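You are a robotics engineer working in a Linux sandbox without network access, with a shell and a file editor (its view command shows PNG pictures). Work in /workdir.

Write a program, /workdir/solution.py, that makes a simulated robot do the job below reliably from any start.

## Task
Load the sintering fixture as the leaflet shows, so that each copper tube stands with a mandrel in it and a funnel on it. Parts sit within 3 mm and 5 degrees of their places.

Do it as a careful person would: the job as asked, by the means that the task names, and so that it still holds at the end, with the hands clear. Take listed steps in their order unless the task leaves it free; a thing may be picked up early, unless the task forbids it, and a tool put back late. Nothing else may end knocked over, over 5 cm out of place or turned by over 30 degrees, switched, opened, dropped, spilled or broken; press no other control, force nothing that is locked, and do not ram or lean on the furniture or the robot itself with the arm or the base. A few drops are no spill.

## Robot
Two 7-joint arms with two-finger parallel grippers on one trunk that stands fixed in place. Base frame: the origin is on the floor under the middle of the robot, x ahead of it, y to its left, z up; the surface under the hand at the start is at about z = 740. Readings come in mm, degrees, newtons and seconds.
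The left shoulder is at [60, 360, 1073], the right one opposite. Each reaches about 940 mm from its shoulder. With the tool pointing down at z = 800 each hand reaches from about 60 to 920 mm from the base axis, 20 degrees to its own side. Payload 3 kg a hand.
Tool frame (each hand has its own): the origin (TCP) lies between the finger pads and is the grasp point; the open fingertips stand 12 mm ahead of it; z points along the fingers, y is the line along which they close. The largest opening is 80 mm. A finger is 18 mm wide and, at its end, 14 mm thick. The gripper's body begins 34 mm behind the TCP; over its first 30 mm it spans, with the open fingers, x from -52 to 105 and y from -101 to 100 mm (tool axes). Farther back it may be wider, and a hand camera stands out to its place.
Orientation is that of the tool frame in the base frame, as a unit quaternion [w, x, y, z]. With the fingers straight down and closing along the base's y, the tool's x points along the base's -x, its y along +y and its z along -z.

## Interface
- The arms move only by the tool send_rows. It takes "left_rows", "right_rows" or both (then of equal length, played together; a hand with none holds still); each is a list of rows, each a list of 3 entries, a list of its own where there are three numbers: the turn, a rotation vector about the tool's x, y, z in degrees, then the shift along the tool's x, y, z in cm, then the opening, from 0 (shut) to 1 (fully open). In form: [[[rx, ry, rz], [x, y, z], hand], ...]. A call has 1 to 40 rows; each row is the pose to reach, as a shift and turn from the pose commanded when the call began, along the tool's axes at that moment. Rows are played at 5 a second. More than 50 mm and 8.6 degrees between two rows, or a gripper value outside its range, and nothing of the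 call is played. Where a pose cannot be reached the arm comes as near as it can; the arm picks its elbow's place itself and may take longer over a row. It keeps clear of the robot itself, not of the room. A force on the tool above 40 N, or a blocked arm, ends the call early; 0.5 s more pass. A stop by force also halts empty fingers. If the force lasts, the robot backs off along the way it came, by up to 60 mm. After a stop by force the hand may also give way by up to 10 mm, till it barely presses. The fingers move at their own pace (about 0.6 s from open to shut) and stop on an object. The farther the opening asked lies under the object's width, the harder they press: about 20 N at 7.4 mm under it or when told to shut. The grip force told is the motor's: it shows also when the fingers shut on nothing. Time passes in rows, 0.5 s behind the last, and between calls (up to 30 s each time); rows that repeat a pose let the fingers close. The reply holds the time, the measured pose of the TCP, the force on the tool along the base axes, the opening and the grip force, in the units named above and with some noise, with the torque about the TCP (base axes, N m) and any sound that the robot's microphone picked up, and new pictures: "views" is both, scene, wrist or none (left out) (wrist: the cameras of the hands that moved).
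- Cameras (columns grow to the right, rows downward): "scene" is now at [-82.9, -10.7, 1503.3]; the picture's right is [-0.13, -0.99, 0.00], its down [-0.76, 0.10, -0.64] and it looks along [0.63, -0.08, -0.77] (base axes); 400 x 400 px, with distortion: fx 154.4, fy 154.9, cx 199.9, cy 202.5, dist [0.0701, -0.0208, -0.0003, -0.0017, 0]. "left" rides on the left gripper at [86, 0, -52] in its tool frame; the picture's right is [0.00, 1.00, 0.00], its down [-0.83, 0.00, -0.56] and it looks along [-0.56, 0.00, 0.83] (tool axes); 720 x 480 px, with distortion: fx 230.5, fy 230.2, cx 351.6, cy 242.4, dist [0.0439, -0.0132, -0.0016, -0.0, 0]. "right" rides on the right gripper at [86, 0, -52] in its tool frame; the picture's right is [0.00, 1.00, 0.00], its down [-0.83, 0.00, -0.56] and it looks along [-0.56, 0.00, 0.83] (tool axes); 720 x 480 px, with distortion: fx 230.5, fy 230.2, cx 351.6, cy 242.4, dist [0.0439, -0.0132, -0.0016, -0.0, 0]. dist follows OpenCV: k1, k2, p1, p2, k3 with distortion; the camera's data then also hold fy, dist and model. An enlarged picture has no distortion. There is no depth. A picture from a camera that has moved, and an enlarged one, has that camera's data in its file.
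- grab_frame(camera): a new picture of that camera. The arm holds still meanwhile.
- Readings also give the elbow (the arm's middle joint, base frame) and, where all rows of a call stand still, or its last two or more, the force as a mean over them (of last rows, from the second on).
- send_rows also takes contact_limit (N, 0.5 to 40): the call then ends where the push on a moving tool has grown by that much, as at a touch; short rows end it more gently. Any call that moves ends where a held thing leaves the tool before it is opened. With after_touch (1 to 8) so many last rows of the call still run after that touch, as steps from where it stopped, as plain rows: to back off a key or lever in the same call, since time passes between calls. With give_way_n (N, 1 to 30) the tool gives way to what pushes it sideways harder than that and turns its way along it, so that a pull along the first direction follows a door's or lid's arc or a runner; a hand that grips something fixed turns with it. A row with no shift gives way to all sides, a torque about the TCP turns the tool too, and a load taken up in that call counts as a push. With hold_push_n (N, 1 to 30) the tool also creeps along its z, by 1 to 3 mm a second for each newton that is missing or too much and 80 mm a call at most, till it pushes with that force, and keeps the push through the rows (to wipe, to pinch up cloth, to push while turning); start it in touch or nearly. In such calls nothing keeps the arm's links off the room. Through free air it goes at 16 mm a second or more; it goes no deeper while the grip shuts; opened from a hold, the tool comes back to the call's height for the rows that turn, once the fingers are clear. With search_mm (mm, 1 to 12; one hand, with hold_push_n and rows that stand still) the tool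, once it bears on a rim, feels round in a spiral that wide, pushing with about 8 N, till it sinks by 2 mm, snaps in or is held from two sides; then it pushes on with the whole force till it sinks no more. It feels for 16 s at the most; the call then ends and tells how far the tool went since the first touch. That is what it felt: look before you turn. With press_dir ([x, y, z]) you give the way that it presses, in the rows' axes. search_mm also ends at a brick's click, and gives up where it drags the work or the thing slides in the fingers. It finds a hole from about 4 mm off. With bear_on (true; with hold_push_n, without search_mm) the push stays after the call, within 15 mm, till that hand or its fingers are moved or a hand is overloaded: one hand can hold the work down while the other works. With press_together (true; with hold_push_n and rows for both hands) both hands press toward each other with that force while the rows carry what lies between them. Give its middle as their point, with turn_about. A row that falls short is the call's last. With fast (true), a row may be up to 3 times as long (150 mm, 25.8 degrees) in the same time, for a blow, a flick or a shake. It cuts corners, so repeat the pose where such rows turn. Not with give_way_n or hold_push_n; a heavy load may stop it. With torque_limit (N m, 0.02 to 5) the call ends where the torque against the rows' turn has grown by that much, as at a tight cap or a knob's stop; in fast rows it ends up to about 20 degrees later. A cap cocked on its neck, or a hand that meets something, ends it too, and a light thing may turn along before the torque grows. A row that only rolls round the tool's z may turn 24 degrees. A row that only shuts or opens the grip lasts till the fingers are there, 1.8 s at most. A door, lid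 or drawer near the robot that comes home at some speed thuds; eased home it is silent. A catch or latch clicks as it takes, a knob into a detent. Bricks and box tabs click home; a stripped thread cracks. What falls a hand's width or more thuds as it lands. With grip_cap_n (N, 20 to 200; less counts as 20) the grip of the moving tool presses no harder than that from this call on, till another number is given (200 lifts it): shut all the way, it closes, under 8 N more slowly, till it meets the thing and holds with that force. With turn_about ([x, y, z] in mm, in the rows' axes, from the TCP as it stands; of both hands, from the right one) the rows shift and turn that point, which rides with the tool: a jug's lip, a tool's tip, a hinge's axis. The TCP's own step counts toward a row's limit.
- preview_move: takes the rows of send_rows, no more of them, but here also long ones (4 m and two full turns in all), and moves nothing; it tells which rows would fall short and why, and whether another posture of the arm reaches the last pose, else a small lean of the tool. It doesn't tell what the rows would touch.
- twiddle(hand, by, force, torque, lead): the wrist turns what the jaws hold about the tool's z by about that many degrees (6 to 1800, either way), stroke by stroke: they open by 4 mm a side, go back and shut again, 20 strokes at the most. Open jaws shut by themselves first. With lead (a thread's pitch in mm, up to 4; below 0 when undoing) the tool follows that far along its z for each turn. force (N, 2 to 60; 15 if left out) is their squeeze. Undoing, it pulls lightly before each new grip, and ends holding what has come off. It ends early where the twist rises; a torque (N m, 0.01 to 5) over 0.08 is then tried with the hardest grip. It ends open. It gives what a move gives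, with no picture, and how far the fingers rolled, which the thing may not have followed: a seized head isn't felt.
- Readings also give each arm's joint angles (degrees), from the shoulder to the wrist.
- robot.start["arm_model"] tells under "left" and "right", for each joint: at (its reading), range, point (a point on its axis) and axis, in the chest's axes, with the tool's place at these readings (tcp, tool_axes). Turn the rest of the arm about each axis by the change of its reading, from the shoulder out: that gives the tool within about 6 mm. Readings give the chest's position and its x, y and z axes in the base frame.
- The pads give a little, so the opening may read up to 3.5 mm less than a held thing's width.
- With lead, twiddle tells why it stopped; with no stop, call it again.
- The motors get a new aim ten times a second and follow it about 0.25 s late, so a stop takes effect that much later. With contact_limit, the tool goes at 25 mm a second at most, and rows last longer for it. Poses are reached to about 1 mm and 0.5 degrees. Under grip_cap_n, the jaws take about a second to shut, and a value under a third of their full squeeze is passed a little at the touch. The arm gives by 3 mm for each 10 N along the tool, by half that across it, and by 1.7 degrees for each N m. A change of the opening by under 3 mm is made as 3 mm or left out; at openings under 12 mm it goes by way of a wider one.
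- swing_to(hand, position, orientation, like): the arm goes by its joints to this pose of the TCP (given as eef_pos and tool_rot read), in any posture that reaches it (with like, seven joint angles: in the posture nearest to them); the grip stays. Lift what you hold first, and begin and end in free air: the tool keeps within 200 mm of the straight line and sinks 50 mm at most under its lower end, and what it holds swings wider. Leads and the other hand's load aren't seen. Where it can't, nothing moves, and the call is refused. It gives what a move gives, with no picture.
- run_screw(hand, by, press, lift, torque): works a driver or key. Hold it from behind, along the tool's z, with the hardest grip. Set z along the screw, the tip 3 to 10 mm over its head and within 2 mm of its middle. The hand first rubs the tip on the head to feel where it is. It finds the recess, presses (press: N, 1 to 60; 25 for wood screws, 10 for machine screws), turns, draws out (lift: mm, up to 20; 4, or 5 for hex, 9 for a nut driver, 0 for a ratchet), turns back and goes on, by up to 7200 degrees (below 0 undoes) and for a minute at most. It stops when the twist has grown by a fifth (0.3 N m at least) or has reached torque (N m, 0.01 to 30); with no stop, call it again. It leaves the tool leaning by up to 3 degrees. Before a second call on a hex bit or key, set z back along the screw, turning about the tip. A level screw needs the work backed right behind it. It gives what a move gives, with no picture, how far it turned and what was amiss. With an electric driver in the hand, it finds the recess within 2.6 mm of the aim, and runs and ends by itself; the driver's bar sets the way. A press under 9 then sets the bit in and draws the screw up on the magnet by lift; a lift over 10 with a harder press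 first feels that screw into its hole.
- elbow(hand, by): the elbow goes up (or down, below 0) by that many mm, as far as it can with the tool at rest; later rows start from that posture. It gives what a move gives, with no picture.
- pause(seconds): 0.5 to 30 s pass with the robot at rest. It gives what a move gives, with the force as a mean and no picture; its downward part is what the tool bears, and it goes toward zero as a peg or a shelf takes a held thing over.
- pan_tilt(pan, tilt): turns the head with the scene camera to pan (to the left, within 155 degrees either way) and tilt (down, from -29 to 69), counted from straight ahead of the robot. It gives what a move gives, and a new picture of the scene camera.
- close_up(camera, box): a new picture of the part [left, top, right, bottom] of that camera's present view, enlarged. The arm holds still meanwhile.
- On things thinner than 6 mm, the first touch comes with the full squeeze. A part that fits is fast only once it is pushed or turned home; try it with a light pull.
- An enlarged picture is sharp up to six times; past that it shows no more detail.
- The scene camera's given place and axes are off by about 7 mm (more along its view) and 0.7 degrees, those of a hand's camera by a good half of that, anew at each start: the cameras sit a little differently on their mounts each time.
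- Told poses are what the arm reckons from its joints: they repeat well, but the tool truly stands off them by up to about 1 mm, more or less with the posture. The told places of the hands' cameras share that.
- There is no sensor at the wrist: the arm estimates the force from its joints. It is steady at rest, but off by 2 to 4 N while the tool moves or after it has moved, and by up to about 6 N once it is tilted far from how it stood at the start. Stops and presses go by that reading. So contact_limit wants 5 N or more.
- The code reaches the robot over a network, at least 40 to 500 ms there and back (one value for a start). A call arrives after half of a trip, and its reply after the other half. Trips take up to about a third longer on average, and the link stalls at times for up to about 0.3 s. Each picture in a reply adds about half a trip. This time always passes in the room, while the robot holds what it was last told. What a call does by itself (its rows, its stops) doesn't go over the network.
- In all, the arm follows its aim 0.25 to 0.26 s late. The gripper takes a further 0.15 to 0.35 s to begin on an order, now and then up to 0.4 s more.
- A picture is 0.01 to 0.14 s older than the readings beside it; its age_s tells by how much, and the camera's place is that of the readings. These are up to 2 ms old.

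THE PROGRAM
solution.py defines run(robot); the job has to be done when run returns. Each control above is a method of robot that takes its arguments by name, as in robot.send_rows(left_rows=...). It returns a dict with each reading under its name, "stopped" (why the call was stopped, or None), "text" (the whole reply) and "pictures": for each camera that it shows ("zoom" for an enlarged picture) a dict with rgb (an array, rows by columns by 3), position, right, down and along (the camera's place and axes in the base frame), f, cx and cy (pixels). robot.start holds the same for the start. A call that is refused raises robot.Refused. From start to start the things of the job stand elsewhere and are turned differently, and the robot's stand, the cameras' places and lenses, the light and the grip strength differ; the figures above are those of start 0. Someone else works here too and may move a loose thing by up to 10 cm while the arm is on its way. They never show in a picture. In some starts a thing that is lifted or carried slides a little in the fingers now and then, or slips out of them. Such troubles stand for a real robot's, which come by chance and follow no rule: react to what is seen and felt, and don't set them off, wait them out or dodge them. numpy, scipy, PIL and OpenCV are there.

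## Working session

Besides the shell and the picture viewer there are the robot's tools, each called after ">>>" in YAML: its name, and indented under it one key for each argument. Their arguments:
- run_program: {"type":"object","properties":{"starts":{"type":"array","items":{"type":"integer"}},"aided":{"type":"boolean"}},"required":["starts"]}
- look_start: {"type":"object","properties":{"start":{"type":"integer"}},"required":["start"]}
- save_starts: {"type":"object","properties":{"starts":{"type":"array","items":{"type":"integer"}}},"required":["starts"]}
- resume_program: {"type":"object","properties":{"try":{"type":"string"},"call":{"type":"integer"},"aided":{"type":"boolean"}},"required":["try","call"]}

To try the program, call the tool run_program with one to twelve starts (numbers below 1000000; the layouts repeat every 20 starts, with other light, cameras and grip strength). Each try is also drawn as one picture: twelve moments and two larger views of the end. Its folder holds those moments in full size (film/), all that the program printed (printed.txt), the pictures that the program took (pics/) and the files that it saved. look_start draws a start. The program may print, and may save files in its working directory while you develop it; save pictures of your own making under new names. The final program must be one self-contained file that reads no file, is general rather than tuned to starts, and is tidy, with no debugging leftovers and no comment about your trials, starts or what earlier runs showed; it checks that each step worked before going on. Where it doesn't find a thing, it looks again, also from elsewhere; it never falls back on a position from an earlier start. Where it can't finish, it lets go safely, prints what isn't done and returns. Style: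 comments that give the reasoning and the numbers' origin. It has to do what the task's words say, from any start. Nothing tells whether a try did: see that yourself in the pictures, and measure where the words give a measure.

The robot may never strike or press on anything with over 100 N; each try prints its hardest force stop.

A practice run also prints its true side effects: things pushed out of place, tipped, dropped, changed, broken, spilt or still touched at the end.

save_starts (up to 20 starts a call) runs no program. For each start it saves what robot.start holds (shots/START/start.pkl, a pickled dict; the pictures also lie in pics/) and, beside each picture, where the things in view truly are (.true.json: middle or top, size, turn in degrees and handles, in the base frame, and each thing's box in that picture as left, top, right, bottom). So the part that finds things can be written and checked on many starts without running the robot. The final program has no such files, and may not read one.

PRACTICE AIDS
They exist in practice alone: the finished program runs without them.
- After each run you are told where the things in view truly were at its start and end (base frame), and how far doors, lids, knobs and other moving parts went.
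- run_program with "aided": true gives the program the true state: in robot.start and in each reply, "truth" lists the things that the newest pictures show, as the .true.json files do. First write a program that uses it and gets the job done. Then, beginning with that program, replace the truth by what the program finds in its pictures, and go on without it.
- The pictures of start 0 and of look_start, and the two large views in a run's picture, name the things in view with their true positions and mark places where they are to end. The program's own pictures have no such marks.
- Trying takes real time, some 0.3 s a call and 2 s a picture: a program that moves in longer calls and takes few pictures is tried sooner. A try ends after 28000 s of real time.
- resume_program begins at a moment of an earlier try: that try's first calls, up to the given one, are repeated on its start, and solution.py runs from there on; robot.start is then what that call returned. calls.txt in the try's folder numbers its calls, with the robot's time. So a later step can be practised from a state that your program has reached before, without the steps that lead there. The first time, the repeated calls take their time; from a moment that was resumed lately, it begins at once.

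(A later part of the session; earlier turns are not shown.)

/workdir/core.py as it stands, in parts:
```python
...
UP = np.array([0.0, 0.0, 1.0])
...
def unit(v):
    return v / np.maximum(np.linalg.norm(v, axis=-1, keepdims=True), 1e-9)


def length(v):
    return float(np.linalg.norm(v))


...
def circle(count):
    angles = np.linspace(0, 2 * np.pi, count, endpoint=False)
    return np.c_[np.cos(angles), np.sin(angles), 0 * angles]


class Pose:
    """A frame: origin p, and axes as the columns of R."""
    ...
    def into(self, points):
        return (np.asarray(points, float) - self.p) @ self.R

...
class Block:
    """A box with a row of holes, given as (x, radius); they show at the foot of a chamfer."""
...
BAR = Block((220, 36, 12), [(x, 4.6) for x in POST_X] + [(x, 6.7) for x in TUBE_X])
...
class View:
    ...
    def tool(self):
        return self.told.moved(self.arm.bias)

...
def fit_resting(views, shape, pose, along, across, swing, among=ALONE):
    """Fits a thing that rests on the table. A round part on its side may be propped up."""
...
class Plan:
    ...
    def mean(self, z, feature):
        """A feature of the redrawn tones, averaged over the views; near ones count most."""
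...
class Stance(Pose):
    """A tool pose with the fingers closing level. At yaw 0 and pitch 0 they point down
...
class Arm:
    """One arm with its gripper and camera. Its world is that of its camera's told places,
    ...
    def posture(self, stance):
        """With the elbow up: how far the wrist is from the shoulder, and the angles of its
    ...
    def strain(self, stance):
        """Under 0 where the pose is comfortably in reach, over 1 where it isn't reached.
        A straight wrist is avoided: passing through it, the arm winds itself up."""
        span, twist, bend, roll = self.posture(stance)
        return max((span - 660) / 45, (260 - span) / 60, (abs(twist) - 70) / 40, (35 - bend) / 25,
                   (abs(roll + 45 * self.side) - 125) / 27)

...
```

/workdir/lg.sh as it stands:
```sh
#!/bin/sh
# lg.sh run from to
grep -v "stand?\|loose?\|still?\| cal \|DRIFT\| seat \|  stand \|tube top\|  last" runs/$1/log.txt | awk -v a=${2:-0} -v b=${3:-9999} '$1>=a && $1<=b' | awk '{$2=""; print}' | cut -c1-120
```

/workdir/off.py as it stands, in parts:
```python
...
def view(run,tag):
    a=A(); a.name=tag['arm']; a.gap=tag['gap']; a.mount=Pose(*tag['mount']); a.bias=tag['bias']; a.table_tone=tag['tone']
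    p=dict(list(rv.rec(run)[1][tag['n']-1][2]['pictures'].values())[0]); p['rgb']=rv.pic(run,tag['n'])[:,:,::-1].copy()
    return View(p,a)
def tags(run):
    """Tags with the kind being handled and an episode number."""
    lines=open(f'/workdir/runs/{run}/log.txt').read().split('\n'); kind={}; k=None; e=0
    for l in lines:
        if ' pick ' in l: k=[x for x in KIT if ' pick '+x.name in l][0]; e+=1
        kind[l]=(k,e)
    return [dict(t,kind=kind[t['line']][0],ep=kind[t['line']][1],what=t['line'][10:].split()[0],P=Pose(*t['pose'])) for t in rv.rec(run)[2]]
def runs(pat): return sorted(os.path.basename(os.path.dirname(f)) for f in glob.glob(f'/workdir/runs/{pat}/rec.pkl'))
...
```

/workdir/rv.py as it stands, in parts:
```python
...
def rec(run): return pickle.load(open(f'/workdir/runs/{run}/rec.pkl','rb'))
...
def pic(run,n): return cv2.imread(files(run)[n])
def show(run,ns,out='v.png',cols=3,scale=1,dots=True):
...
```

```bash
cd /workdir && cat > solution.py <<'E'
import numpy as np, cv2
from scipy.spatial.transform import Rotation
def run(robot):
    ims=[]; r=robot.start
    w,*q=r["left_tool_rot"]; R=Rotation.from_quat([*q,w]).as_matrix()
    def rows(shifts): return [[[0,0,0],(np.array(s)@R/10).tolist(),0.0] for s in shifts]
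    def shot(t):
        p=robot.close_up(camera="right",box=[333,258,453,338])["pictures"]["zoom"]; im=p["rgb"][0:330,120:450,::-1].copy(); cv2.putText(im,t,(3,15),0,.5,(0,0,255)); ims.append(im)
    for d in [(0,0),(0,1),(0,2),(-1,0),(-2,0),(1,0),(0,3),(-3,0),(0,-1),(2,0),(0,-2),(3,0)]:
        r=robot.send_rows(left_rows=rows([(*d,0)]*2)); z0=r["left_eef_pos"][2]
        r=robot.send_rows(left_rows=rows([(0,0,-2.5*k) for k in range(1,14)]),contact_limit=7.0)
        p=r["left_eef_pos"]; r2=robot.pause(seconds=0.5); shot(str(d))
        print(d,p,r["left_wrist_force"],r2["left_wrist_force"],r2["left_ft_torque"])
        up=854.7-p[2]
        robot.send_rows(left_rows=rows([(0,0,up*k/5) for k in range(1,6)]+[(-d[0],-d[1],up)]*2))
    cv2.imwrite("strip.png",np.vstack([np.hstack(ims[i:i+4]) for i in (0,4,8)]))
E
```

```text
(no output)
```

>>> resume_program:
  try: "015_start12"
  call: 104

```text
start 12: the program ran to its end; ended at 280 s after 60 calls; force stops 0; side effects: sin bar is still touched; picture: runs/017_start12/film.png
truly, at the start (base frame, mm): ceramic post middle [541.0, 282.0, 792.0], turned -54.0 degrees; ceramic post middle [567.0, 247.0, 792.0], turned -54.0 degrees; guide bar middle [549.0, -220.0, 746.0], turned 89.0 degrees; swaged tube middle [756.0, 304.0, 801.0], turned -87.0 degrees; swaged tube middle [758.0, 260.0, 801.0], turned -87.0 degrees; swaged tube middle [760.0, 216.0, 801.0], turned -87.0 degrees; steel mandrel middle [647.0, -181.0, 813.0], turned -87.0 degrees; steel mandrel middle [649.0, -224.0, 813.0], turned -87.0 degrees; steel mandrel middle [651.0, -268.0, 813.0], turned -87.0 degrees; powder funnel middle [728.0, -317.0, 765.0], turned 48.0 degrees; powder funnel middle [844.0, -335.0,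 765.0], turned 80.0 degrees; powder funnel middle [635.0, -349.0, 765.0], turned -120.0 degrees; post stand middle [554.0, 264.0, 755.0], turned -54.0 degrees; mandrel stand middle [649.0, -224.0, 755.0], turned -87.0 degrees; tube stand middle [758.0, 260.0, 755.0], turned -87.0 degrees; sintering leaflet middle [926.0, -12.0, 873.0], turned -91.0 degrees
truly, at the end (base frame, mm): ceramic post middle [710.0, 95.0, 791.0], turned -102.0 degrees; ceramic post middle [710.0, -95.0, 791.0], turned -29.0 degrees; guide bar middle [711.0, -11.0, 845.0], turned 90.0 degrees; swaged tube middle [756.0, 304.0, 801.0], turned -87.0 degrees; swaged tube middle [758.0, 260.0, 801.0], turned -87.0 degrees; swaged tube middle [760.0, 216.0, 801.0], turned -87.0 degrees; steel mandrel middle [647.0, -181.0, 813.0], turned -87.0 degrees; steel mandrel middle [649.0, -224.0, 813.0], turned -87.0 degrees; steel mandrel middle [651.0, -268.0, 813.0], turned -87.0 degrees; powder funnel middle [728.0, -317.0, 765.0], turned 48.0 degrees; powder funnel middle [844.0, -335.0, 765.0], turned 80.0 degrees; powder funnel middle [635.0, -349.0, 765.0], turned -120.0 degrees; sintering leaflet middle [926.0, -12.0, 873.0], turned -91.0 degrees; mandrel stand middle [649.0, -224.0, 755.0], turned -87.0 degrees; tube stand middle [758.0, 260.0, 755.0], turned -87.0 degrees; post stand middle [554.0, 264.0, 755.0], turned -54.0 degrees
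(0, 0) [711.2, -0.9, 831.3] [0.2, 0.3, -0.5] [0.1, 0.2, -0.1] [-0.02, 0.02, 0.03]
(0, 1) [710.8, 0.2, 839.9] [-0.2, 0.8, -0.2] [0.1, 0.9, -1.5] [0.04, -0.07, 0.02]
(0, 2) [711.4, 0.9, 840.2] [-0.9, 1.5, -0.6] [-0.4, 1.0, -0.8] [-0.07, -0.1, 0.04]
(-1, 0) [710.5, -0.9, 831.0] [-0.4, -1.7, 0.5] [-0.6, -1.1, 0.1] [0.02, -0.11, 0.05]
(-2, 0) [709.6, -1.3, 830.9] [0.5, -0.6, 0.9] [0.2, -0.5, 1.5] [0.13, -0.05, 0.07]
(1, 0) [711.7, -1.6, 830.9] [-1.1, -0.7, -0.3] [-0.7, -0.8, -0.4] [0.03, -0.01, 0.01]
(0, 3) [711.3, 2.1, 848.3] [0.1, 0.9, 2.5] [0.6, 0.5, 0.7] [-0.03, 0.09, 0.01]
(-3, 0) [708.7, -1.8, 831.0] [0.9, -0.4, 1.5] [1.1, -1.5, 2.4] [0.0, -0.04, -0.05]
(0, -1) [710.4, -2.8, 830.5] [-0.6, 0.3, 0.7] [-0.5, -0.2, 0.7] [-0.17, -0.12, 0.0]
(2, 0) [712.6, -1.4, 831.1] [-0.9, -0.8, -0.1] [-0.6, -0.3, -0.1] [0.03, -0.12, -0.02]
(0, -2) [711.1, -3.5, 830.4] [-0.6, -0.1, -0.6] [-0.8, -0.2, -0.6] [0.24, -0.06, 0.08]
(3, 0) [713.8, -1.8, 840.4] [0.3, -0.8, 0.3] [0.2, -0.7, -0.1] [0.21, 0.04, -0.07]
```

```bash
cd /workdir && cp runs/017_start12/strip.png v.png
```

```text
(no output)
```

View /workdir/v.png

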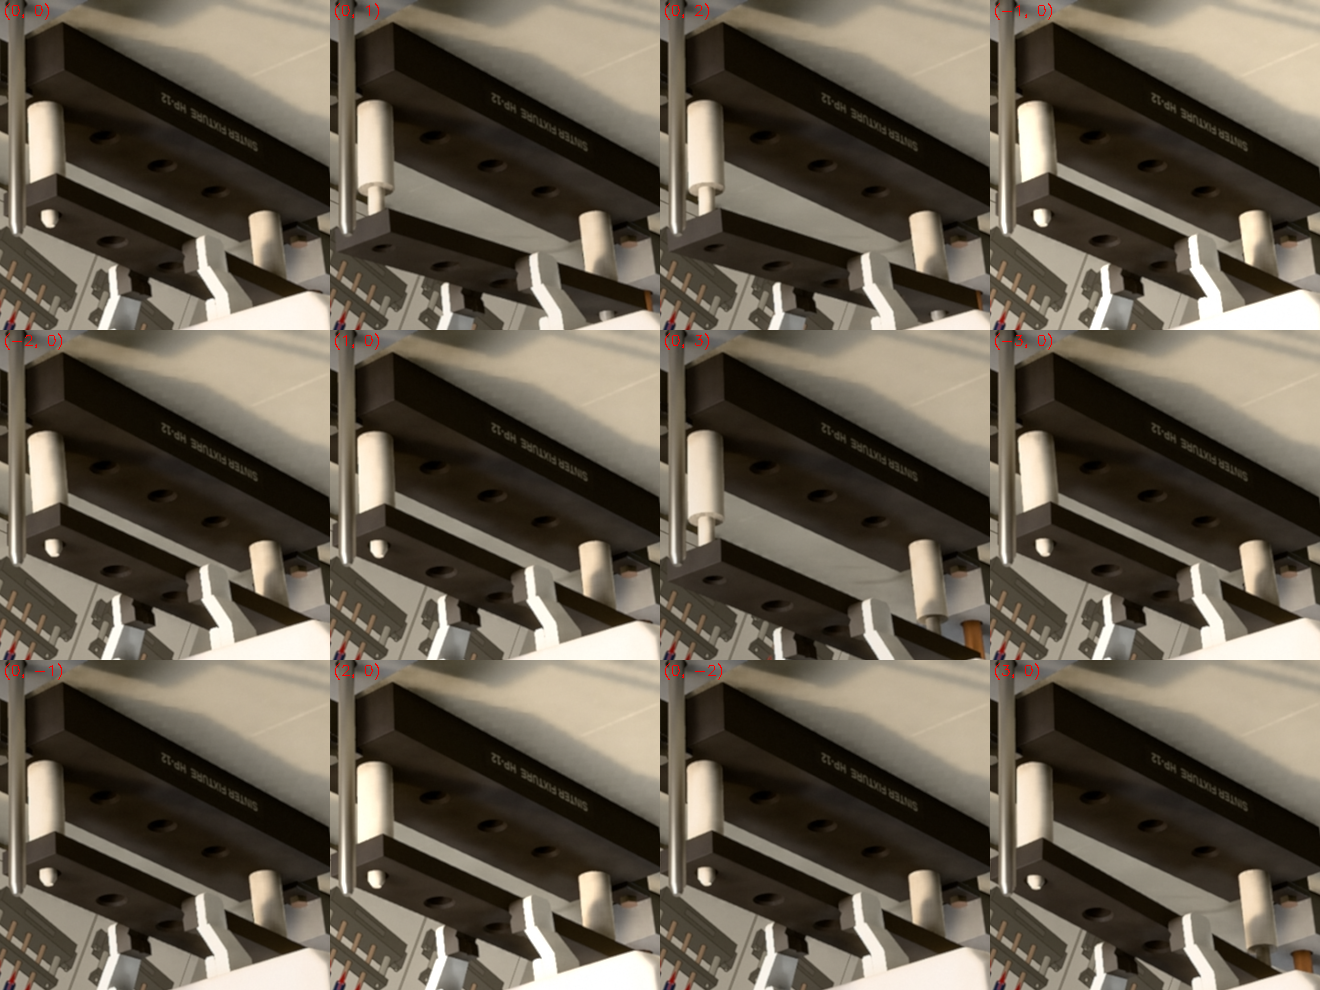

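```bash
cd /workdir && cat > /tmp/a.py <<'E'
import rv,numpy as np,cv2
ims=[]
for run in ('015_start12','015_start9','015_start13','015_start19','015_start15'):
    s,calls,T=rv.rec(run)
    L=open(f'runs/{run}/log.txt').read().split('\n')
    i=[k for k,l in enumerate(L) if 'pick guide' in l][-1 if run!='015_start12' else 0]
    print(run); print('\n'.join(l[:120] for l in L[i:i+10] if 'still' not in l and 'DRIFT' not in l))
    n0=int(L[i].split()[0]); row=[]
    for key in ('steady','hand'):
        t=[t for t in T if key in t['line'] and t['n']>n0][0]
        im=rv.pic(run,t['n']); im=np.clip((im/255.)**0.6*255,0,255).astype(np.uint8)
        sc=1.4; im=cv2.resize(im,None,fx=sc,fy=sc,interpolation=cv2.INTER_CUBIC)
        for u in t['uv']: cv2.circle(im,tuple(np.rint(((u+.5)*sc-.5)*16).astype(int).tolist()),14,(0,0,255),-1,cv2.LINE_AA,4)
        c=int(np.median(t['uv'][:,0])*sc); row.append(im[:620,max(c-95,0):max(c-95,0)+190])
    ims+=row
cv2.imwrite('v.png',np.hstack(ims))
E
python /tmp/a.py 2>&1 || PYTHONPATH=. python /tmp/a.py
```

```text
015_start12
 87   161 pick guide bar left 3.25 [530.8 -220.8 753.6] -91.12 0.00 80
 91   169   sight [0.9 0.2 0.4] 0.00 0.73 0.73
 94   173   steady [-0.1 -2.9 1.0] 0.00 0.67
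 97   178   inject 4.35 4.12 [1.3 0.0 17.4] [-0.0 -175.7 -0.0]
 97   178   grip 35.80 [0.0 0.0 13.1] [-0.9 1.1 3.6]
015_start9
102   195 pick guide bar right 2.05 [583.1 40.0 753.2] 102.12 0.00 70
107   208   sight [-0.1 0.4 1.0] 0.00 0.80 0.80
110   211   steady [-0.4 1.1 0.1] 0.00 0.80
112   214   inject 4.56 0.00 [-0.9 -0.0 17.9] [0.0 179.9 0.0]
112   214   grip 35.70 [-0.9 -0.0 13.4] [-0.4 0.5 3.3]
113   216  put 0.00 0.25 90.15 -0.11
118   221   seat [-0.8 -0.3 0.2] 0.72 [2.8 1.0 1.9] 0.59
015_start13
 99   198 pick guide bar right 0.99 [570.7 13.5 753.3] 33.78 0.00 50
103   205   sight [0.2 -0.2 0.5] 0.00 0.85 0.85
106   209   steady [0.2 0.1 0.3] 0.00 0.77
108   213   inject 2.57 0.00 [-0.3 -0.0 14.9] [0.0 179.9 0.0]
108   213   grip 35.90 [-0.3 -0.0 12.4] [-2.0 -0.3 2.3]
109   214  put 0.00 0.36 90.03 -0.07
114   220   seat [0.1 -0.3 0.1] 0.74 [0.8 -1.2 1.9] 0.70
015_start19
 91   158 pick guide bar right 4.38 [528.4 -316.2 756.2] 83.82 -36.00 50
 96   175   sight [-0.3 0.5 0.1] 0.00 0.80 0.80
 99   178   steady [-0.1 -0.2 0.1] 0.00 0.85
101   182   inject 1.60 -0.00 [-9.6 0.0 14.1] [0.0 144.0 0.0]
101   182   grip 35.80 [-8.7 -0.0 12.8] [1.3 1.2 0.1]
102   183  put 0.00 2.61 -90.18 -35.97
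107   191   seat [-0.7 0.2 0.2] 0.64 [-0.5 -1.1 0.3] 0.74
107   191   hand  [0.3 0.2 -1.8] 0.75 [0.3 0.2 -2.0] 0.75 [77.6 76.8 71.3]
015_start15
 82   158 pick guide bar right 2.26 [625.4 -30.8 753.2] 52.50 0.00 50
 86   166   sight [-0.0 -0.5 0.1] 0.00 0.76 0.76
 89   170   steady [-0.1 -0.0 0.1] 0.00 0.66
 91   173   inject 4.75 3.87 [1.2 0.0 18.3] [-0.0 -176.2 -0.0]
 91   173   grip 35.90 [-0.1 0.0 13.6] [-0.1 2.3 -0.8]
 92   175  put 0.00 1.83 89.93 -0.03
 97   180   seat [-0.2 -0.2 -0.1] 0.66 [0.9 0.0 0.9] 0.60
 97   180   hand SLID [-0.6 -1.3 -1.6] 0.40 [-1.0 -0.1 -4.8] 0.69 [69.8 72.0 61.6]
```

View /workdir/v.png

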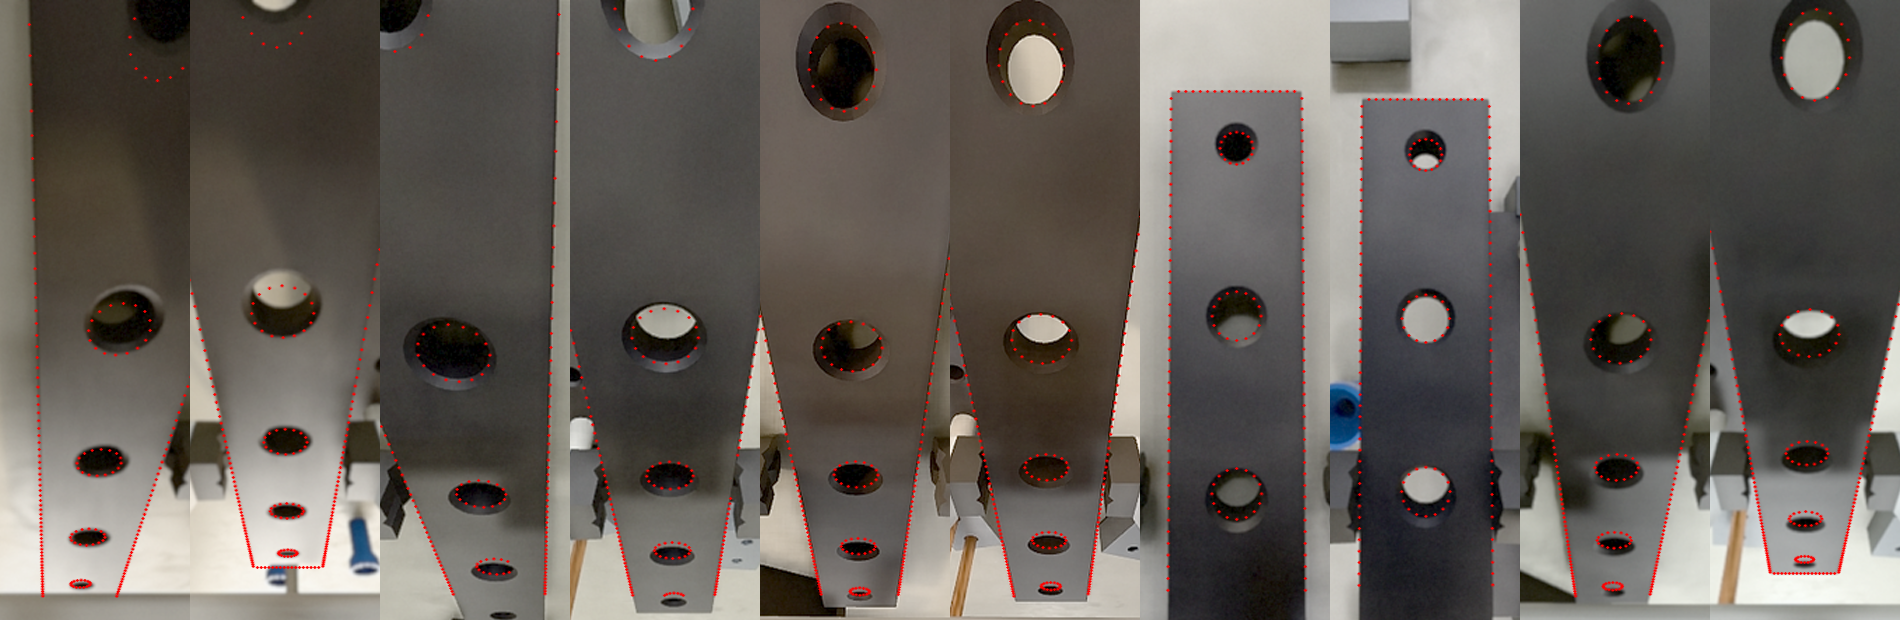

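```bash
cd /workdir && cat t15.py; cat off.py; ls runs
```

```text
"""Collects in-hand episodes (two views, believed grip, true grip)."""
from off import *
import core,pickle,re
def vecs(l): return [np.array(m.split(),float) for m in re.findall(r'\[(.*?)\]',l)]
def episodes(pat='01[1-9]*'):
    out=[]
    for run in runs(pat):
        if not os.path.exists(f'runs/{run}/log.txt'): continue
        L=open(f'runs/{run}/log.txt').read().split('\n'); T=[t for t in tags(run) if t['what']=='hand']
        for ep in sorted({t['ep'] for t in T}):
            ts=[t for t in T if t['ep']==ep]
            if run<'012':
                if len(ts)<2: continue
                ts=ts[:2]
            else: ts=[dict(ts[0],n=ts[0]['n']-2),ts[0]]
            i=L.index(ts[-1]['line']); 
            j=max(k for k in range(i) if '  grip ' in L[k]); p=vecs(L[j])[0]
            pitch=float([l for l in L[:i] if ' pick ' in l][-1].split(']')[1].split()[1]); up=swing=0; true=p
            if 'inject' in L[j-1]: up,swing=map(float,L[j-1].split()[3:5]); true=vecs(L[j-1])[0]
            if (run,ts[-1]['n']) in(('011_start0',99),('011_start1',82),('011_start8',81)): continue
            out.append(dict(run=run,ts=ts,kind=KIT.index(ts[0]['kind']),p=p,pitch=pitch,line=ts[-1]['line'],up=up,swing=swing,true=true))
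    return out
def load(e):
    V=[view(e['run'],t) for t in e['ts']]; k=KIT[e['kind']]
    g=Pose(e['p'],Stance([0,0,0],0,e['pitch']).R.T); t=Pose(e['true'],Stance([0,0,0],0,e['pitch']+e['swing']).R.T)
    return [w.as_from(V[-1]) for w in V],k,g,t
def cands(V,k,g,swing,keep):
    tool=V[-1].tool; about=upright(tool.p,bearing(tool.R[:,1])-90); got=[]
    class F(core.Fit):
        def __init__(s,*a): super().__init__(*a); got.append(s)
    old=core.Fit; core.Fit=F
    core.fit(V,k.shape,tool@g,(0,)*6,(.7,.6,.7,.3,.6,.3),about)
    core.fit(V,k.shape,tool@g,(1,0,26,0,0,0),(1,1,14,.3,.6,.3),about,keep=4); n=len(got)
    core.fit(V,k.shape,tool@g,(2,0,26,0,swing,0),(1.5,1,14,.3,swing/2,.3),about,keep=keep)
    core.Fit=old; out=[]
    for i,f in enumerate(got):
        rows=[]
        for t in f.traces:
            w=f.pose.out(t.points); u=t.view.project(w+.1*f.pose.R[:,2])-t.uv; px=np.linalg.norm(u,axis=1)*10
            a=abs((unit(u)*t.normals).sum(1)); loc=tool.into(w)
            rows.append(np.c_[t.weights,t.agree,t.offsets,a,px,t.points[:,2],loc,np.full(len(a),t.view.scale(tool.p))])
        G=tool.inverse()@f.pose
        out.append(dict(fam=0 if i==0 else 1 if i<n else 2,rows=rows,pen=f.support-f.merit,sup=f.support,G=(G.p,G.R)))
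    return out
if __name__=='__main__':
    import sys; part=int(sys.argv[1]); R=[]
    for e in [e for e in episodes() if KIT[e['kind']] is not BARS and (KIT[e['kind']] is MANDRELS or e['run']>'012')][part::2]:
        V,k,g,t=load(e); R.append(dict({a:b for a,b in e.items() if a!='ts'},C=cands(V,k,g,8,10),g=(g.p,g.R),t=(t.p,t.R)))
    pickle.dump(R,open(f'/tmp/c{part}.pkl','wb')); print(len(R))
"""Offline views from recorded runs."""
import rv,glob,os,cv2,numpy as np
from core import *
np.set_printoptions(precision=2,suppress=True,linewidth=200)
class A: pass
def view(run,tag):
    a=A(); a.name=tag['arm']; a.gap=tag['gap']; a.mount=Pose(*tag['mount']); a.bias=tag['bias']; a.table_tone=tag['tone']
    p=dict(list(rv.rec(run)[1][tag['n']-1][2]['pictures'].values())[0]); p['rgb']=rv.pic(run,tag['n'])[:,:,::-1].copy()
    return View(p,a)
def tags(run):
    """Tags with the kind being handled and an episode number."""
    lines=open(f'/workdir/runs/{run}/log.txt').read().split('\n'); kind={}; k=None; e=0
    for l in lines:
        if ' pick ' in l: k=[x for x in KIT if ' pick '+x.name in l][0]; e+=1
        kind[l]=(k,e)
    return [dict(t,kind=kind[t['line']][0],ep=kind[t['line']][1],what=t['line'][10:].split()[0],P=Pose(*t['pose'])) for t in rv.rec(run)[2]]
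def runs(pat): return sorted(os.path.basename(os.path.dirname(f)) for f in glob.glob(f'/workdir/runs/{pat}/rec.pkl'))
def draw(v,items,scale=1,crop=None,r=.75):
    im=cv2.resize(v.lens['rgb'][:,:,::-1],None,fx=scale,fy=scale,interpolation=cv2.INTER_CUBIC)
    for k,(shape,pose) in enumerate(items):
        for u in Trace(v,shape,pose,ALONE).uv: cv2.circle(im,tuple(np.rint(((u+.5)*scale-.5)*16).astype(int).tolist()),int(16*r),[(0,0,255),(0,255,0),(255,0,255)][k%3],-1,cv2.LINE_AA,4)
    if crop is not None:
        c,h=crop; im=cv2.getRectSubPix(im,(2*h,2*h),tuple(((c+.5)*scale-.5).tolist()))
    return im
def sheet(ims,cols,out='v.png'):
    ims=list(ims)
    while len(ims)%cols: ims.append(ims[0]*0)
    cv2.imwrite(out,np.vstack([np.hstack(ims[i:i+cols]) for i in range(0,len(ims),cols)]))
002_start0
003_start0
004_start0
005_start0
006_start0
007_start0
008_start1
008_start10
008_start12
008_start13
008_start14
008_start2
008_start3
008_start6
008_start7
008_start9
009_start0
010_start0
011_start0
011_start1
011_start12
011_start15
011_start2
011_start3
011_start4
011_start5
011_start6
011_start7
011_start8
011_start9
012_start0
012_start12
012_start15
012_start2
012_start3
012_start9
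013_start13
013_start17
013_start19
013_start4
013_start6
014_start0
015_start12
015_start13
015_start15
015_start19
015_start9
016_start12
017_start12
```

```bash
cd /workdir && cat > t20.py <<'E'
"""Bar hole model: along-the-bar error of close fits against the fit from above."""
from off import *
import core,sys
old=core.Block.outline
def variant(wtop,wfoot):
    def outline(self,eye):
        holes,self.holes=self.holes,(); P,T,W=[[a] for a in old(self,eye)]; self.holes=holes
        for x,r in holes:
            out=circle(16); top=np.array([x,0,self.height]); e=unit(eye-top)[2]
            foot=top+r*out-1.7*UP; vis=((eye-foot)*(UP-out)).sum(1)>0
            P+=[top+(r+1.7)*out,foot[vis]]; T+=[np.cross(UP,out),np.cross(UP,out)[vis]]; W+=[np.full(16,wtop(e)),np.full(vis.sum(),wfoot(e))]
        return np.vstack(P),np.vstack(T),np.concatenate(W)
    return outline
VAR={'old':old,'both':variant(lambda e:1,lambda e:1),'sin':variant(lambda e:1,lambda e:e),'sin2':variant(lambda e:1,lambda e:e*e),'mix':variant(lambda e:1.3-e*e,lambda e:e*e),'top':variant(lambda e:1,lambda e:0)}
R={k:[] for k in VAR}
for run in runs('01[1235]*'):
    T=[t for t in tags(run) if t['kind'] is BARS]
    for ep in sorted({t['ep'] for t in T})[:1]:
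        ts={t['what']:t for t in T if t['ep']==ep}
        if 'sight' not in ts or 'steady' not in ts or ts['sight']['P'].tilt>1: continue
        a,b=view(run,ts['sight']),view(run,ts['steady']); line=run
        for k,f in VAR.items():
            core.Block.outline=f
            ref=fit_resting([a],BAR,ts['sight']['P'],4,4,2); es=[]
            for d in (-2.5,0,2.5):
                g=fit_resting([b],BAR,ref.pose@Pose((d,0,0)),4,4,2); es.append(ref.pose.into(g.pose.p)[0]*np.sign(ref.pose.R[:,0]@b.tool.R[:,0]))
            R[k].append(es+[g.support,ref.support]); line+=f'  {k} '+' '.join(f'{e:4.1f}' for e in es)
        print(line)
for k,r in R.items():
    r=np.array(r); print(k,'mean',r[:,:3].mean().round(2),'sd',r[:,:3].std().round(2),'max',abs(r[:,:3]).max().round(2),'sup',r[:,3:].mean(0),r[:,3:].min(0))
E
python t20.py
```

```text
011_start0  old -0.3 -0.3 -0.3  both -0.4 -0.4 -0.4  sin -0.4 -0.4 -0.4  sin2 -0.3 -0.3 -0.4  mix -0.3 -0.3 -0.3  top -0.3 -0.3 -0.8
011_start1  old -0.5 -0.5 -0.5  both -0.6 -0.6 -0.6  sin -0.6 -0.3 -0.6  sin2 -0.7 -1.2 -0.6  mix -0.4  0.2 -0.4  top -0.5 -0.4 -0.4
011_start12  old -0.3 -0.3 -0.3  both  0.0  0.0 -0.0  sin  0.0  0.0  0.0  sin2 -0.2  0.1  0.0  mix  0.4  0.4  0.3  top -0.1 -0.1 -0.2
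011_start15  old -0.4  0.5 -0.4  both -0.5 -0.5 -0.5  sin -1.4 -0.7 -1.4  sin2 -1.5 -1.5 -0.5  mix -0.5 -0.5 -0.5  top -0.0 -0.1 -0.1
011_start2  old  0.8  0.5  0.8  both -0.5 -0.7 -0.5  sin  0.1 -0.6  0.1  sin2  0.1  0.1  0.1  mix -0.5 -0.7 -0.5  top -0.8 -0.8 -0.9
011_start5  old  0.1  0.1 -5.0  both -0.2 -0.2 -0.5  sin -0.8 -0.8 -0.5  sin2 -0.8 -0.5 -0.5  mix -1.1 -0.9 -0.6  top -0.3 -0.3 -0.3
011_start7  old -0.4 -0.4 -0.4  both -1.1 -1.1 -1.1  sin -1.1 -1.1 -0.2  sin2 -1.1 -1.1 -0.1  mix -1.1 -1.1 -1.1  top -1.0 -0.6 -1.0
011_start8  old -0.2 -0.2 -0.2  both -0.0 -0.0 -0.0  sin  0.2  0.0  0.2  sin2  0.6 -0.2 -0.2  mix -0.0 -0.0 -0.0  top  0.2  0.2  0.2
011_start9  old -5.4  0.1  0.1  both  0.1  0.1  0.1  sin  0.1  0.1  0.1  sin2  0.1  0.1  0.1  mix  0.1  0.1  0.1  top -0.0 -1.9  0.0
012_start0  old  0.1  0.1  0.1  both  0.1  0.0  0.0  sin -0.1 -0.1 -0.1  sin2 -0.0 -0.1 -0.1  mix -1.0 -1.1 -1.1  top -0.6 -0.6 -0.4
012_start12  old  0.0 -0.0 -0.0  both  0.4  0.4  0.4  sin  0.4  0.4  0.4  sin2  0.2  0.2  0.2  mix -0.1 -0.1 -0.1  top  0.2  0.1  0.1
012_start15  old -0.6 -0.6 -0.6  both -0.6 -0.6 -0.5  sin -1.4 -0.7 -0.8  sin2 -1.5 -0.8 -1.2  mix -1.5 -1.5 -1.5  top -0.7 -0.7 -0.6
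012_start2  old  0.4  0.4  0.4  both -0.6 -1.0 -0.9  sin -0.6 -0.9 -1.0  sin2 -0.6 -1.2 -1.0  mix -0.9 -1.0 -1.0  top -0.8 -0.8 -1.2
012_start3  old  0.2  0.2  0.2  both  0.2  0.2  0.2  sin  0.2  0.2  0.2  sin2  0.2  0.2  0.2  mix  0.2  0.2  0.2  top  0.2  0.2  0.2
012_start9  old -0.1 -0.0 -0.0  both  0.1 -0.1 -0.1  sin  0.0  0.1 -0.1  sin2  0.0  0.1 -0.1  mix -0.1 -0.1 -0.2  top -0.0 -0.0 -0.1
013_start17  old -0.8 -0.8 -0.7  both -0.7 -0.9 -0.9  sin -0.7 -0.7 -0.7  sin2 -0.6 -0.6 -0.6  mix -0.7 -0.7 -1.4  top -1.1 -1.1 -1.2
013_start19  old -0.0  0.0  0.0  both -0.3 -0.1 -0.1  sin -0.1 -0.1 -0.3  sin2 -0.0 -0.0 -0.0  mix -0.0  0.0  0.0  top -0.2 -0.2 -0.2
013_start4  old -0.0 -0.0  0.0  both -0.1 -0.1 -0.1  sin -0.1 -0.1 -0.1  sin2 -0.1 -0.1 -0.1  mix -0.0 -0.0 -0.0  top -0.7 -0.3 -0.2
013_start6  old -0.8 -0.8 -0.8  both -0.2 -0.2 -0.2  sin -0.2 -0.2 -0.2  sin2 -0.2 -0.2 -0.2  mix -0.2 -0.2 -0.2  top  0.0  0.0 -0.0
015_start12  old -3.0 -3.1  5.0  both  0.3  0.3  0.3  sin  0.3  0.3  0.3  sin2 -0.4  0.2  0.3  mix  0.3  0.3  0.3  top -0.5 -0.4 -0.4
015_start13  old -0.3 -0.3 -0.3  both -0.4 -0.4 -0.4  sin -0.4 -0.4 -0.4  sin2 -0.4 -0.4 -0.4  mix -0.3 -0.4 -0.3  top -0.4 -0.4 -0.3
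015_start15  old  0.1  0.1  0.1  both  0.0  0.0 -0.1  sin  0.0  0.0 -0.0  sin2  0.0 -0.0 -0.0  mix  0.0  0.0  0.0  top -0.1 -0.1 -0.1
015_start9  old -0.9 -1.3 -0.9  both -0.3 -0.3 -0.3  sin -0.4 -0.3 -0.3  sin2 -0.2 -0.3 -0.3  mix -0.4 -0.3 -0.3  top -0.4 -0.3 -0.3
old mean -0.32 sd 1.22 max 5.39 sup [0.74 0.8 ] [0.54 0.71]
both mean -0.25 sd 0.37 max 1.09 sup [0.72 0.75] [0.53 0.65]
sin mean -0.27 sd 0.45 max 1.43 sup [0.74 0.77] [0.56 0.68]
sin2 mean -0.3 sd 0.47 max 1.53 sup [0.75 0.78] [0.57 0.69]
mix mean -0.36 sd 0.5 max 1.54 sup [0.77 0.79] [0.57 0.7 ]
top mean -0.36 sd 0.41 max 1.93 sup [0.79 0.81] [0.57 0.72]
```

```bash
cd /workdir && grep -B4 "down" runs/015_start{9,13,19,15}/log.txt | awk '/hand/{h=$0} /down/{ if ($4+0>2.6 || $4+0<-2.5) print h"\n"$0}' | sed 's/runs.015_//; s/.log.txt//' | cut -c1-150; echo; grep -h "  seat" runs/015_start{9,13,19,15}/log.txt | awk '{print $NF}' | sort -n | head -5 | xargs; grep -h "  hand" runs/015_start{9,13,19,15}/log.txt | tr -d '[]' | awk '{print $NF}' | sort -n | xargs; grep -h "SLIP\|STOP\|DRIFT" runs/015*/log.txt | cut -c1-160; python - <<'E'
from core import *
class R: pass
a=Arm.__new__(Arm); a.side=1; a.shoulder=np.array([60,360,1073.])
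for p in ((340,500,1090),(360,480,1090),(340,520,1070)):
  for h,pi in ((-45,20),(-55,20),(-55,30),(-55,40)):
    s=Stance(p,h,pi); print(p,h,pi,np.round(a.posture(s)),round(a.strain(s),2))
E
```

```text
start13-240   476   hand SLID [1.8 -0.2 -0.4] 0.42 [-2.6 -0.1 -10.0] 0.56 [57.5 54.6 0.0]
start13:242   482   down 108.55 [1.4 0.5 108.6] [-1.7 1.6 1.0]
start13-240   476   hand SLID [1.8 -0.2 -0.4] 0.42 [-2.6 -0.1 -10.0] 0.56 [57.5 54.6 0.0]
start13:243   483   down 106.95 [0.9 0.7 107.0] [-1.2 0.0 -2.0]
start13-240   476   hand SLID [1.8 -0.2 -0.4] 0.42 [-2.6 -0.1 -10.0] 0.56 [57.5 54.6 0.0]
start13:244   487   down 74.55 [1.2 0.2 74.6] [0.3 2.5 0.6]
start15-143   276   hand SLID [-1.5 -0.4 -1.0] 0.38 [10.0 0.8 -2.3] 0.49 [58.6 43.8 39.4]
start15:145   283   down 45.73 [0.7 0.3 45.7] [-0.6 0.4 1.7]
start15-143   276   hand SLID [-1.5 -0.4 -1.0] 0.38 [10.0 0.8 -2.3] 0.49 [58.6 43.8 39.4]
start15:146   285   down 40.53 [0.4 0.1 40.5] [0.3 0.6 0.6]
start15-143   276   hand SLID [-1.5 -0.4 -1.0] 0.38 [10.0 0.8 -2.3] 0.49 [58.6 43.8 39.4]
start15:147   286   down 40.53 [0.8 0.3 40.5] [-0.7 -1.4 1.0]
start15-237   453   hand SLID [0.3 -0.0 -0.5] 0.35 [-7.4 -0.4 -19.3] 0.47 [37.1 57.2 0.0]
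start15:239   458   down 99.75 [0.7 0.4 99.7] [-0.2 0.2 -0.7]

0.49 0.52 0.53 0.53 0.54
0.0 0.0 0.0 0.0 0.0 0.0 0.0 0.0 0.0 0.0 0.0 0.0 0.0 13.1 25.1 30.2 30.5 37.7 39.4 39.6 41.3 46.3 47.9 51.1 53.1 53.4 54.4 55.0 55.1 55.5 56.5 56.6 56.8 57.0 57.8 60.9 61.4 61.6 62.0 62.2 62.5 67.3 68.3 68.8 69.2 70.2 71.3 71.8 73.7 74.2 77.3 78.6 81.8
253   510 DRIFT right [1.8 0.5 5.7] [0.1 -0.3 -0.1]
255   513 DRIFT right [-1.4 -0.7 -5.9] [0.2 0.2 -0.2]
115   222 DRIFT left [0.1 60.7 11.7] [3.3 0.0 7.6]
124   230 DRIFT left [3.2 15.5 12.1] [0.1 -0.3 0.9]
188   353 DRIFT right [3.5 -25.1 -0.0] [-0.7 -0.0 -3.6]
(340, 500, 1090) -45 20 [299. -22.  67. -91.] -0.66
(340, 500, 1090) -55 20 [ 312.  -21.   71. -101.] -0.86
(340, 500, 1090) -55 30 [ 312.  -31.   74. -110.] -0.86
(340, 500, 1090) -55 40 [ 312.  -40.   79. -118.] -0.76
(360, 480, 1090) -45 20 [301. -22.  65. -86.] -0.68
(360, 480, 1090) -55 20 [313. -22.  68. -96.] -0.88
(360, 480, 1090) -55 30 [ 310.  -32.   71. -106.] -0.84
(360, 480, 1090) -55 40 [ 309.  -41.   75. -114.] -0.72
(340, 520, 1070) -45 20 [297. -22.  64. -95.] -0.62
(340, 520, 1070) -55 20 [ 310.  -22.   67. -105.] -0.83
(340, 520, 1070) -55 30 [ 312.  -31.   71. -114.] -0.87
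(340, 520, 1070) -55 40 [ 315.  -40.   77. -121.] -0.76
```

```bash
cd /workdir && grep "DRIFT" runs/015*/log.txt | cut -c1-100; sh lg.sh 015_start15 105 178 | cut -c1-130; python rv.py 015_start15 c 113 126 | cut -c1-200
```

```text
runs/015_start13/log.txt:253   510 DRIFT right [1.8 0.5 5.7] [0.1 -0.3 -0.1]
runs/015_start13/log.txt:255   513 DRIFT right [-1.4 -0.7 -5.9] [0.2 0.2 -0.2]
runs/015_start15/log.txt:115   222 DRIFT left [0.1 60.7 11.7] [3.3 0.0 7.6]
runs/015_start19/log.txt:124   230 DRIFT left [3.2 15.5 12.1] [0.1 -0.3 0.9]
runs/015_start19/log.txt:188   353 DRIFT right [3.5 -25.1 -0.0] [-0.7 -0.0 -3.6]
107  sight 0.61
110  steady [1.0 -2.6 0.5] 0.53 0.78
113  inject 11.00 -0.00 [44.7 0.0 97.8] [-0.0 -155.5 -0.0]
113  grip 11.30 [40.2 0.0 87.8] [0.7 0.0 0.2]
114  put -48.00 3.86 -30.00 24.54
122  hand SLID [-2.8 0.1 0.2] 0.43 [-2.4 0.1 -11.4] 0.58 [61.3 56.1 54.4]
124  down 0.16 [0.7 -0.4 0.2] [0.4 -0.9 1.3]
127  check [0.4 -0.2 -0.7] 0.33 0.56 0.56
127  pick tube left 4.17 [754.5 181.9 842.7] -90.00 24.00 26
131  sight 0.48
134  steady [-0.6 10.0 0.8] 1.05 0.62
137  inject 4.67 0.00 [40.4 0.0 93.9] [-0.0 -157.0 -0.0]
137  grip 10.90 [38.5 0.0 89.7] [-0.5 -0.6 0.4]
138  put 0.00 2.79 -60.00 23.03
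143  hand SLID [-1.5 -0.4 -1.0] 0.38 [10.0 0.8 -2.3] 0.49 [58.6 43.8 39.4]
145  down 45.73 [0.7 0.3 45.7] [-0.6 0.4 1.7]
146  down 40.53 [0.4 0.1 40.5] [0.3 0.6 0.6]
147  down 40.53 [0.8 0.3 40.5] [-0.7 -1.4 1.0]
148  put 0.00 2.64 -30.00 16.17
153  hand SLID [-3.1 -1.0 -0.1] 0.38 [-3.7 -1.0 -1.9] 0.54 [59.9 54.4 39.6]
155  down 0.71 [0.7 -0.3 0.7] [0.3 -0.4 1.8]
158  check [0.2 -0.1 -0.8] 0.23 0.57 0.57
158  pick tube left 2.91 [748.1 138.7 842.3] -75.00 12.00 26
162  sight 0.61
165  steady [-0.9 0.3 -0.1] 2.28 0.60
168  inject 8.62 -0.00 [25.6 -0.0 102.4] [-0.0 -165.8 -0.0]
168  grip 12.10 [23.8 -0.0 94.0] [-0.2 0.5 0.4]
169  put 48.00 2.05 -30.00 14.15
174  hand SLID [0.7 -0.1 -0.6] 0.33 [1.7 -0.1 -8.7] 0.57 [58.0 58.7 51.1]
176  down -0.79 [0.1 -0.3 -0.8] [0.4 0.4 2.7]
113 left 2 [0. 0. 0.] None [761.8, 222.0, 853.4] [0.7, 0.0, 0.2] 11.3 [143.2, -60.2, -125.7, 93.3, -33.7, 40.7, -53.1] 
114 left 5 [-1.8  0.  -4.1] None [762.1, 222.0, 899.4] [-0.6, -0.1, -0.8] 11.3 [141.0, -56.8, -122.2, 93.9, -32.2, 44.4, -52.5] 
115 left 15 [-31.4  -8.5   5.5] None [760.3, -38.3, 988.0] [0.6, -0.3, -1.6] 11.3 [163.6, -79.2, -93.2, 74.7, -87.6, 66.9, 21.5] 
116 left 5 [-3.8  0.  -8.3] None [761.0, -37.8, 1004.3] [-0.5, 0.2, 0.4] 11.3 [163.8, -81.5, -88.4, 73.9, -90.9, 70.9, 20.8] 
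118 left 28 [-63.8 -12.5  35.4] None [761.5, -97.3, 975.3] [-0.6, 0.2, 0.0] 11.3 [54.3, 53.6, -33.3, 66.0, 33.4, 44.2, -11.2] 
120 left 5 [ 1.  -0.2  2.2] None [760.2, -98.7, 951.0] [0.8, -0.4, 0.8] 11.3 [54.1, 55.0, -32.2, 66.9, 33.8, 41.8, -11.5] 
123 left 3 [ 0.3 -0.   1.1] None [761.7, -99.4, 939.4] [-0.4, -0.5, 0.5] 11.3 [53.7, 56.0, -31.5, 66.8, 33.8, 40.2, -11.6] 
124 left 38 [ 3.8 -0.   8.3] 7.0 [762.4, -100.2, 855.7] [0.4, -0.9, 1.3] 11.3 [52.3, 63.8, -29.1, 64.9, 37.2, 34.0, -13.3] stopped in row 38 (left hand): the force on the tool changed by as much as wa
125 left 2 [0. 0. 0.] None [762.3, -100.3, 855.6] [-0.3, -0.6, 1.3] 26.1 [52.3, 63.8, -29.1, 64.9, 37.2, 34.0, -13.3] 
126 left 4 [-1.8  0.  -3.8] None [762.3, -99.8, 897.6] [0.6, 0.2, -1.0] 26.1 [53.0, 59.6, -30.2, 66.4, 35.6, 36.8, -12.6] 
```

```bash
cd /workdir && cat > /tmp/a.py <<'E'
from off import *
import re
for run in runs('01[235]*'):
    out=[]
    for t in tags(run):
        if t['what']=='steady':
            d=np.array(re.findall(r'\[(.*?)\]',t['line'])[0].split(),float)
            if length(d)>1.5: out.append(f"{t['n']} {t['kind'].name} {t['line'][18:]}")
    print(run,out)
for run in runs('015*'):
    s,calls,T=rv.rec(run)
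    for h in ('left','right'):
        J=[(i+1,c[2][h+'_joint angles']) for i,c in enumerate(calls) if h+'_rows' in c[1]]
        print(run,h,' '.join(f"{i}:{j[0]:.0f}/{j[1]:.0f}/{j[2]:.0f}" for (i,j),(_,k) in zip(J[1:],J) if abs(j[0]-k[0])>45 or abs(j[2]-k[2])>45))
rv.show('015_start15',[131,134,110,107],cols=2)
E
PYTHONPATH=. python /tmp/a.py
```

```text
Traceback (most recent call last):
  File "/tmp/a.py", line 1, in <module>
    from off import *
  File "/workdir/off.py", line 2, in <module>
    import rv,glob,os,cv2,numpy as np
  File "/workdir/rv.py", line 1, in <module>
    import sys,pickle,glob,cv2,numpy as np
ModuleNotFoundError: No module named 'cv2'
```

View /workdir/v.png

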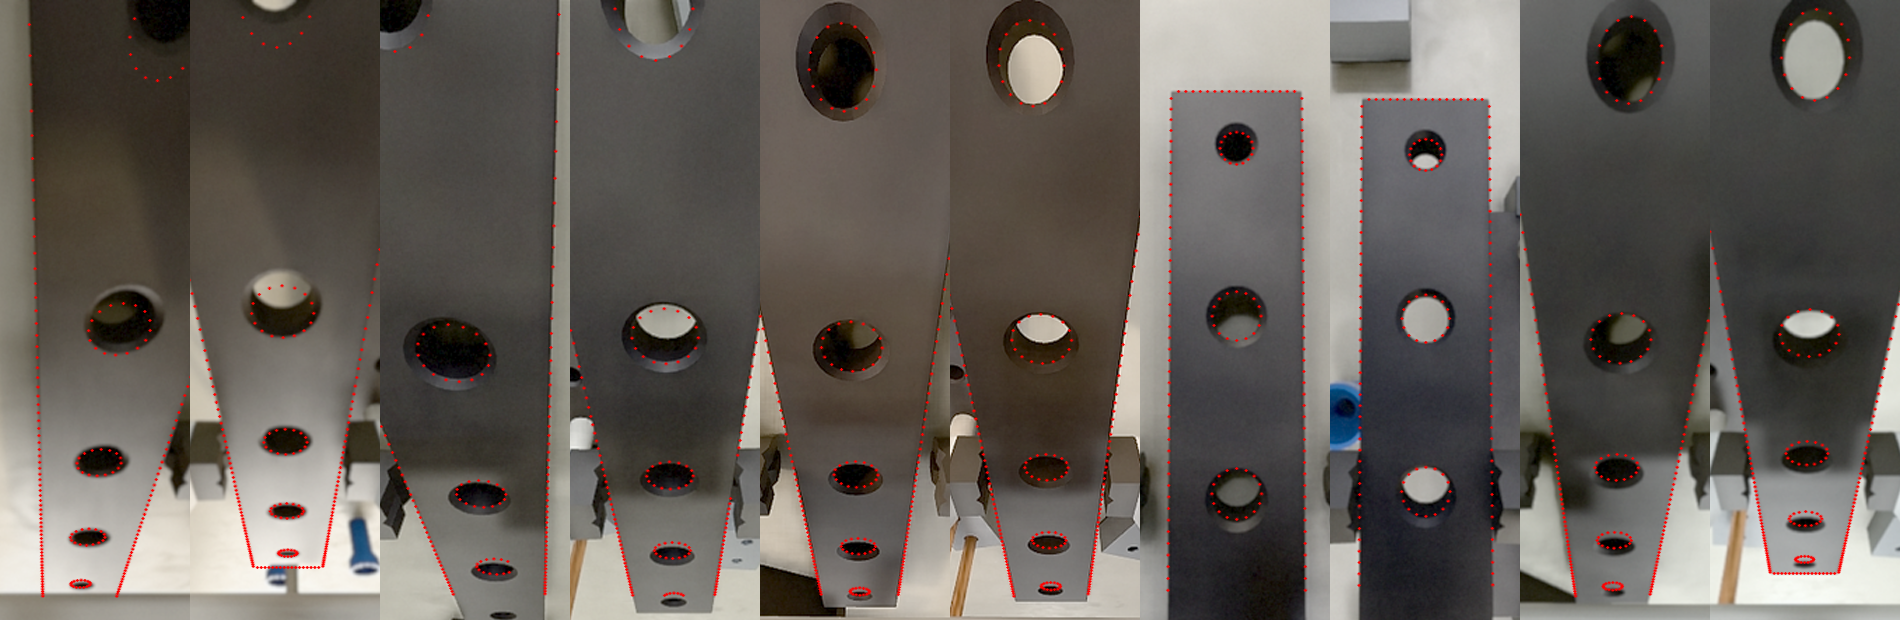

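```bash
cd /workdir && cp /tmp/a.py q.py && python q.py
```

```text
012_start0 ['104 tube  [0.9 -1.2 -0.1] 0.22 0.88', '121 tube  [1.2 -1.5 -0.1] 0.18 0.86']
012_start12 ['115 tube  [1.2 -1.3 0.1] 1.01 0.70', '134 tube  [1.7 -2.2 -0.3] 0.14 0.74', '153 tube  [1.4 -0.2 -0.6] 0.40 0.86']
012_start15 ['123 tube  [1.2 -1.9 0.6] 0.86 0.89']
012_start2 []
012_start3 ['104 tube  [2.7 0.8 -0.1] 0.35 0.81', '123 tube  [1.5 0.5 -0.2] 0.04 0.81', '142 tube  [1.5 -0.4 -0.2] 0.20 0.80']
012_start9 ['121 tube  [1.3 -0.8 -0.1] 1.12 0.72']
013_start13 ['386 post  [1.8 2.9 0.0] 0.54 0.32']
013_start17 ['147 tube  [1.9 -0.4 0.0] 0.18 0.79']
013_start19 ['105 tube  [1.7 -1.1 0.2] 0.12 0.78', '144 tube  [1.8 0.3 -0.0] 0.40 0.89']
013_start4 ['107 tube  [1.5 1.1 -0.2] 0.34 0.85', '126 tube  [1.2 0.9 -0.2] 0.31 0.83', '145 tube  [2.0 -0.5 -0.2] 0.50 0.83']
013_start6 ['107 tube  [0.8 -1.4 0.4] 0.47 0.74', '127 tube  [1.2 -1.5 0.0] 0.28 0.88']
015_start12 ['94 guide bar  [-0.1 -2.9 1.0] 0.00 0.67', '170 guide bar  [-0.6 2.0 -0.9] 3.15 0.76', '196 guide bar  [-0.2 1.6 -0.8] 3.12 0.76', '222 guide bar  [-0.2 1.6 -0.8] 3.24 0.75', '298 guide bar  [-0.5 1.7 -0.9] 3.10 0.74']
015_start13 ['148 tube  [2.5 1.2 -0.3] 0.44 0.82']
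015_start15 ['110 tube  [1.0 -2.6 0.5] 0.53 0.78', '134 tube  [-0.6 10.0 0.8] 1.05 0.62']
015_start19 ['163 tube  [1.7 -0.4 -0.0] 0.39 0.83']
015_start9 ['173 tube  [1.6 -0.3 -0.1] 0.19 0.83']
015_start12 left 
015_start12 right 
015_start13 left 278:46/42/13
015_start13 right 90:7/36/10 323:-20/-49/-16
015_start15 left 42:46/16/-38 104:140/-54/-120 118:54/54/-33
015_start15 right 63:37/45/16 272:-68/28/72 283:-3/44/37
015_start19 left 92:30/-84/-53 114:136/-63/-110 127:58/46/-39
015_start19 right 178:144/-48/-125 191:55/40/-32
015_start9 left 
015_start9 right 210:-43/30/56 293:-77/20/78 303:-12/52/57 317:-146/87/126
```

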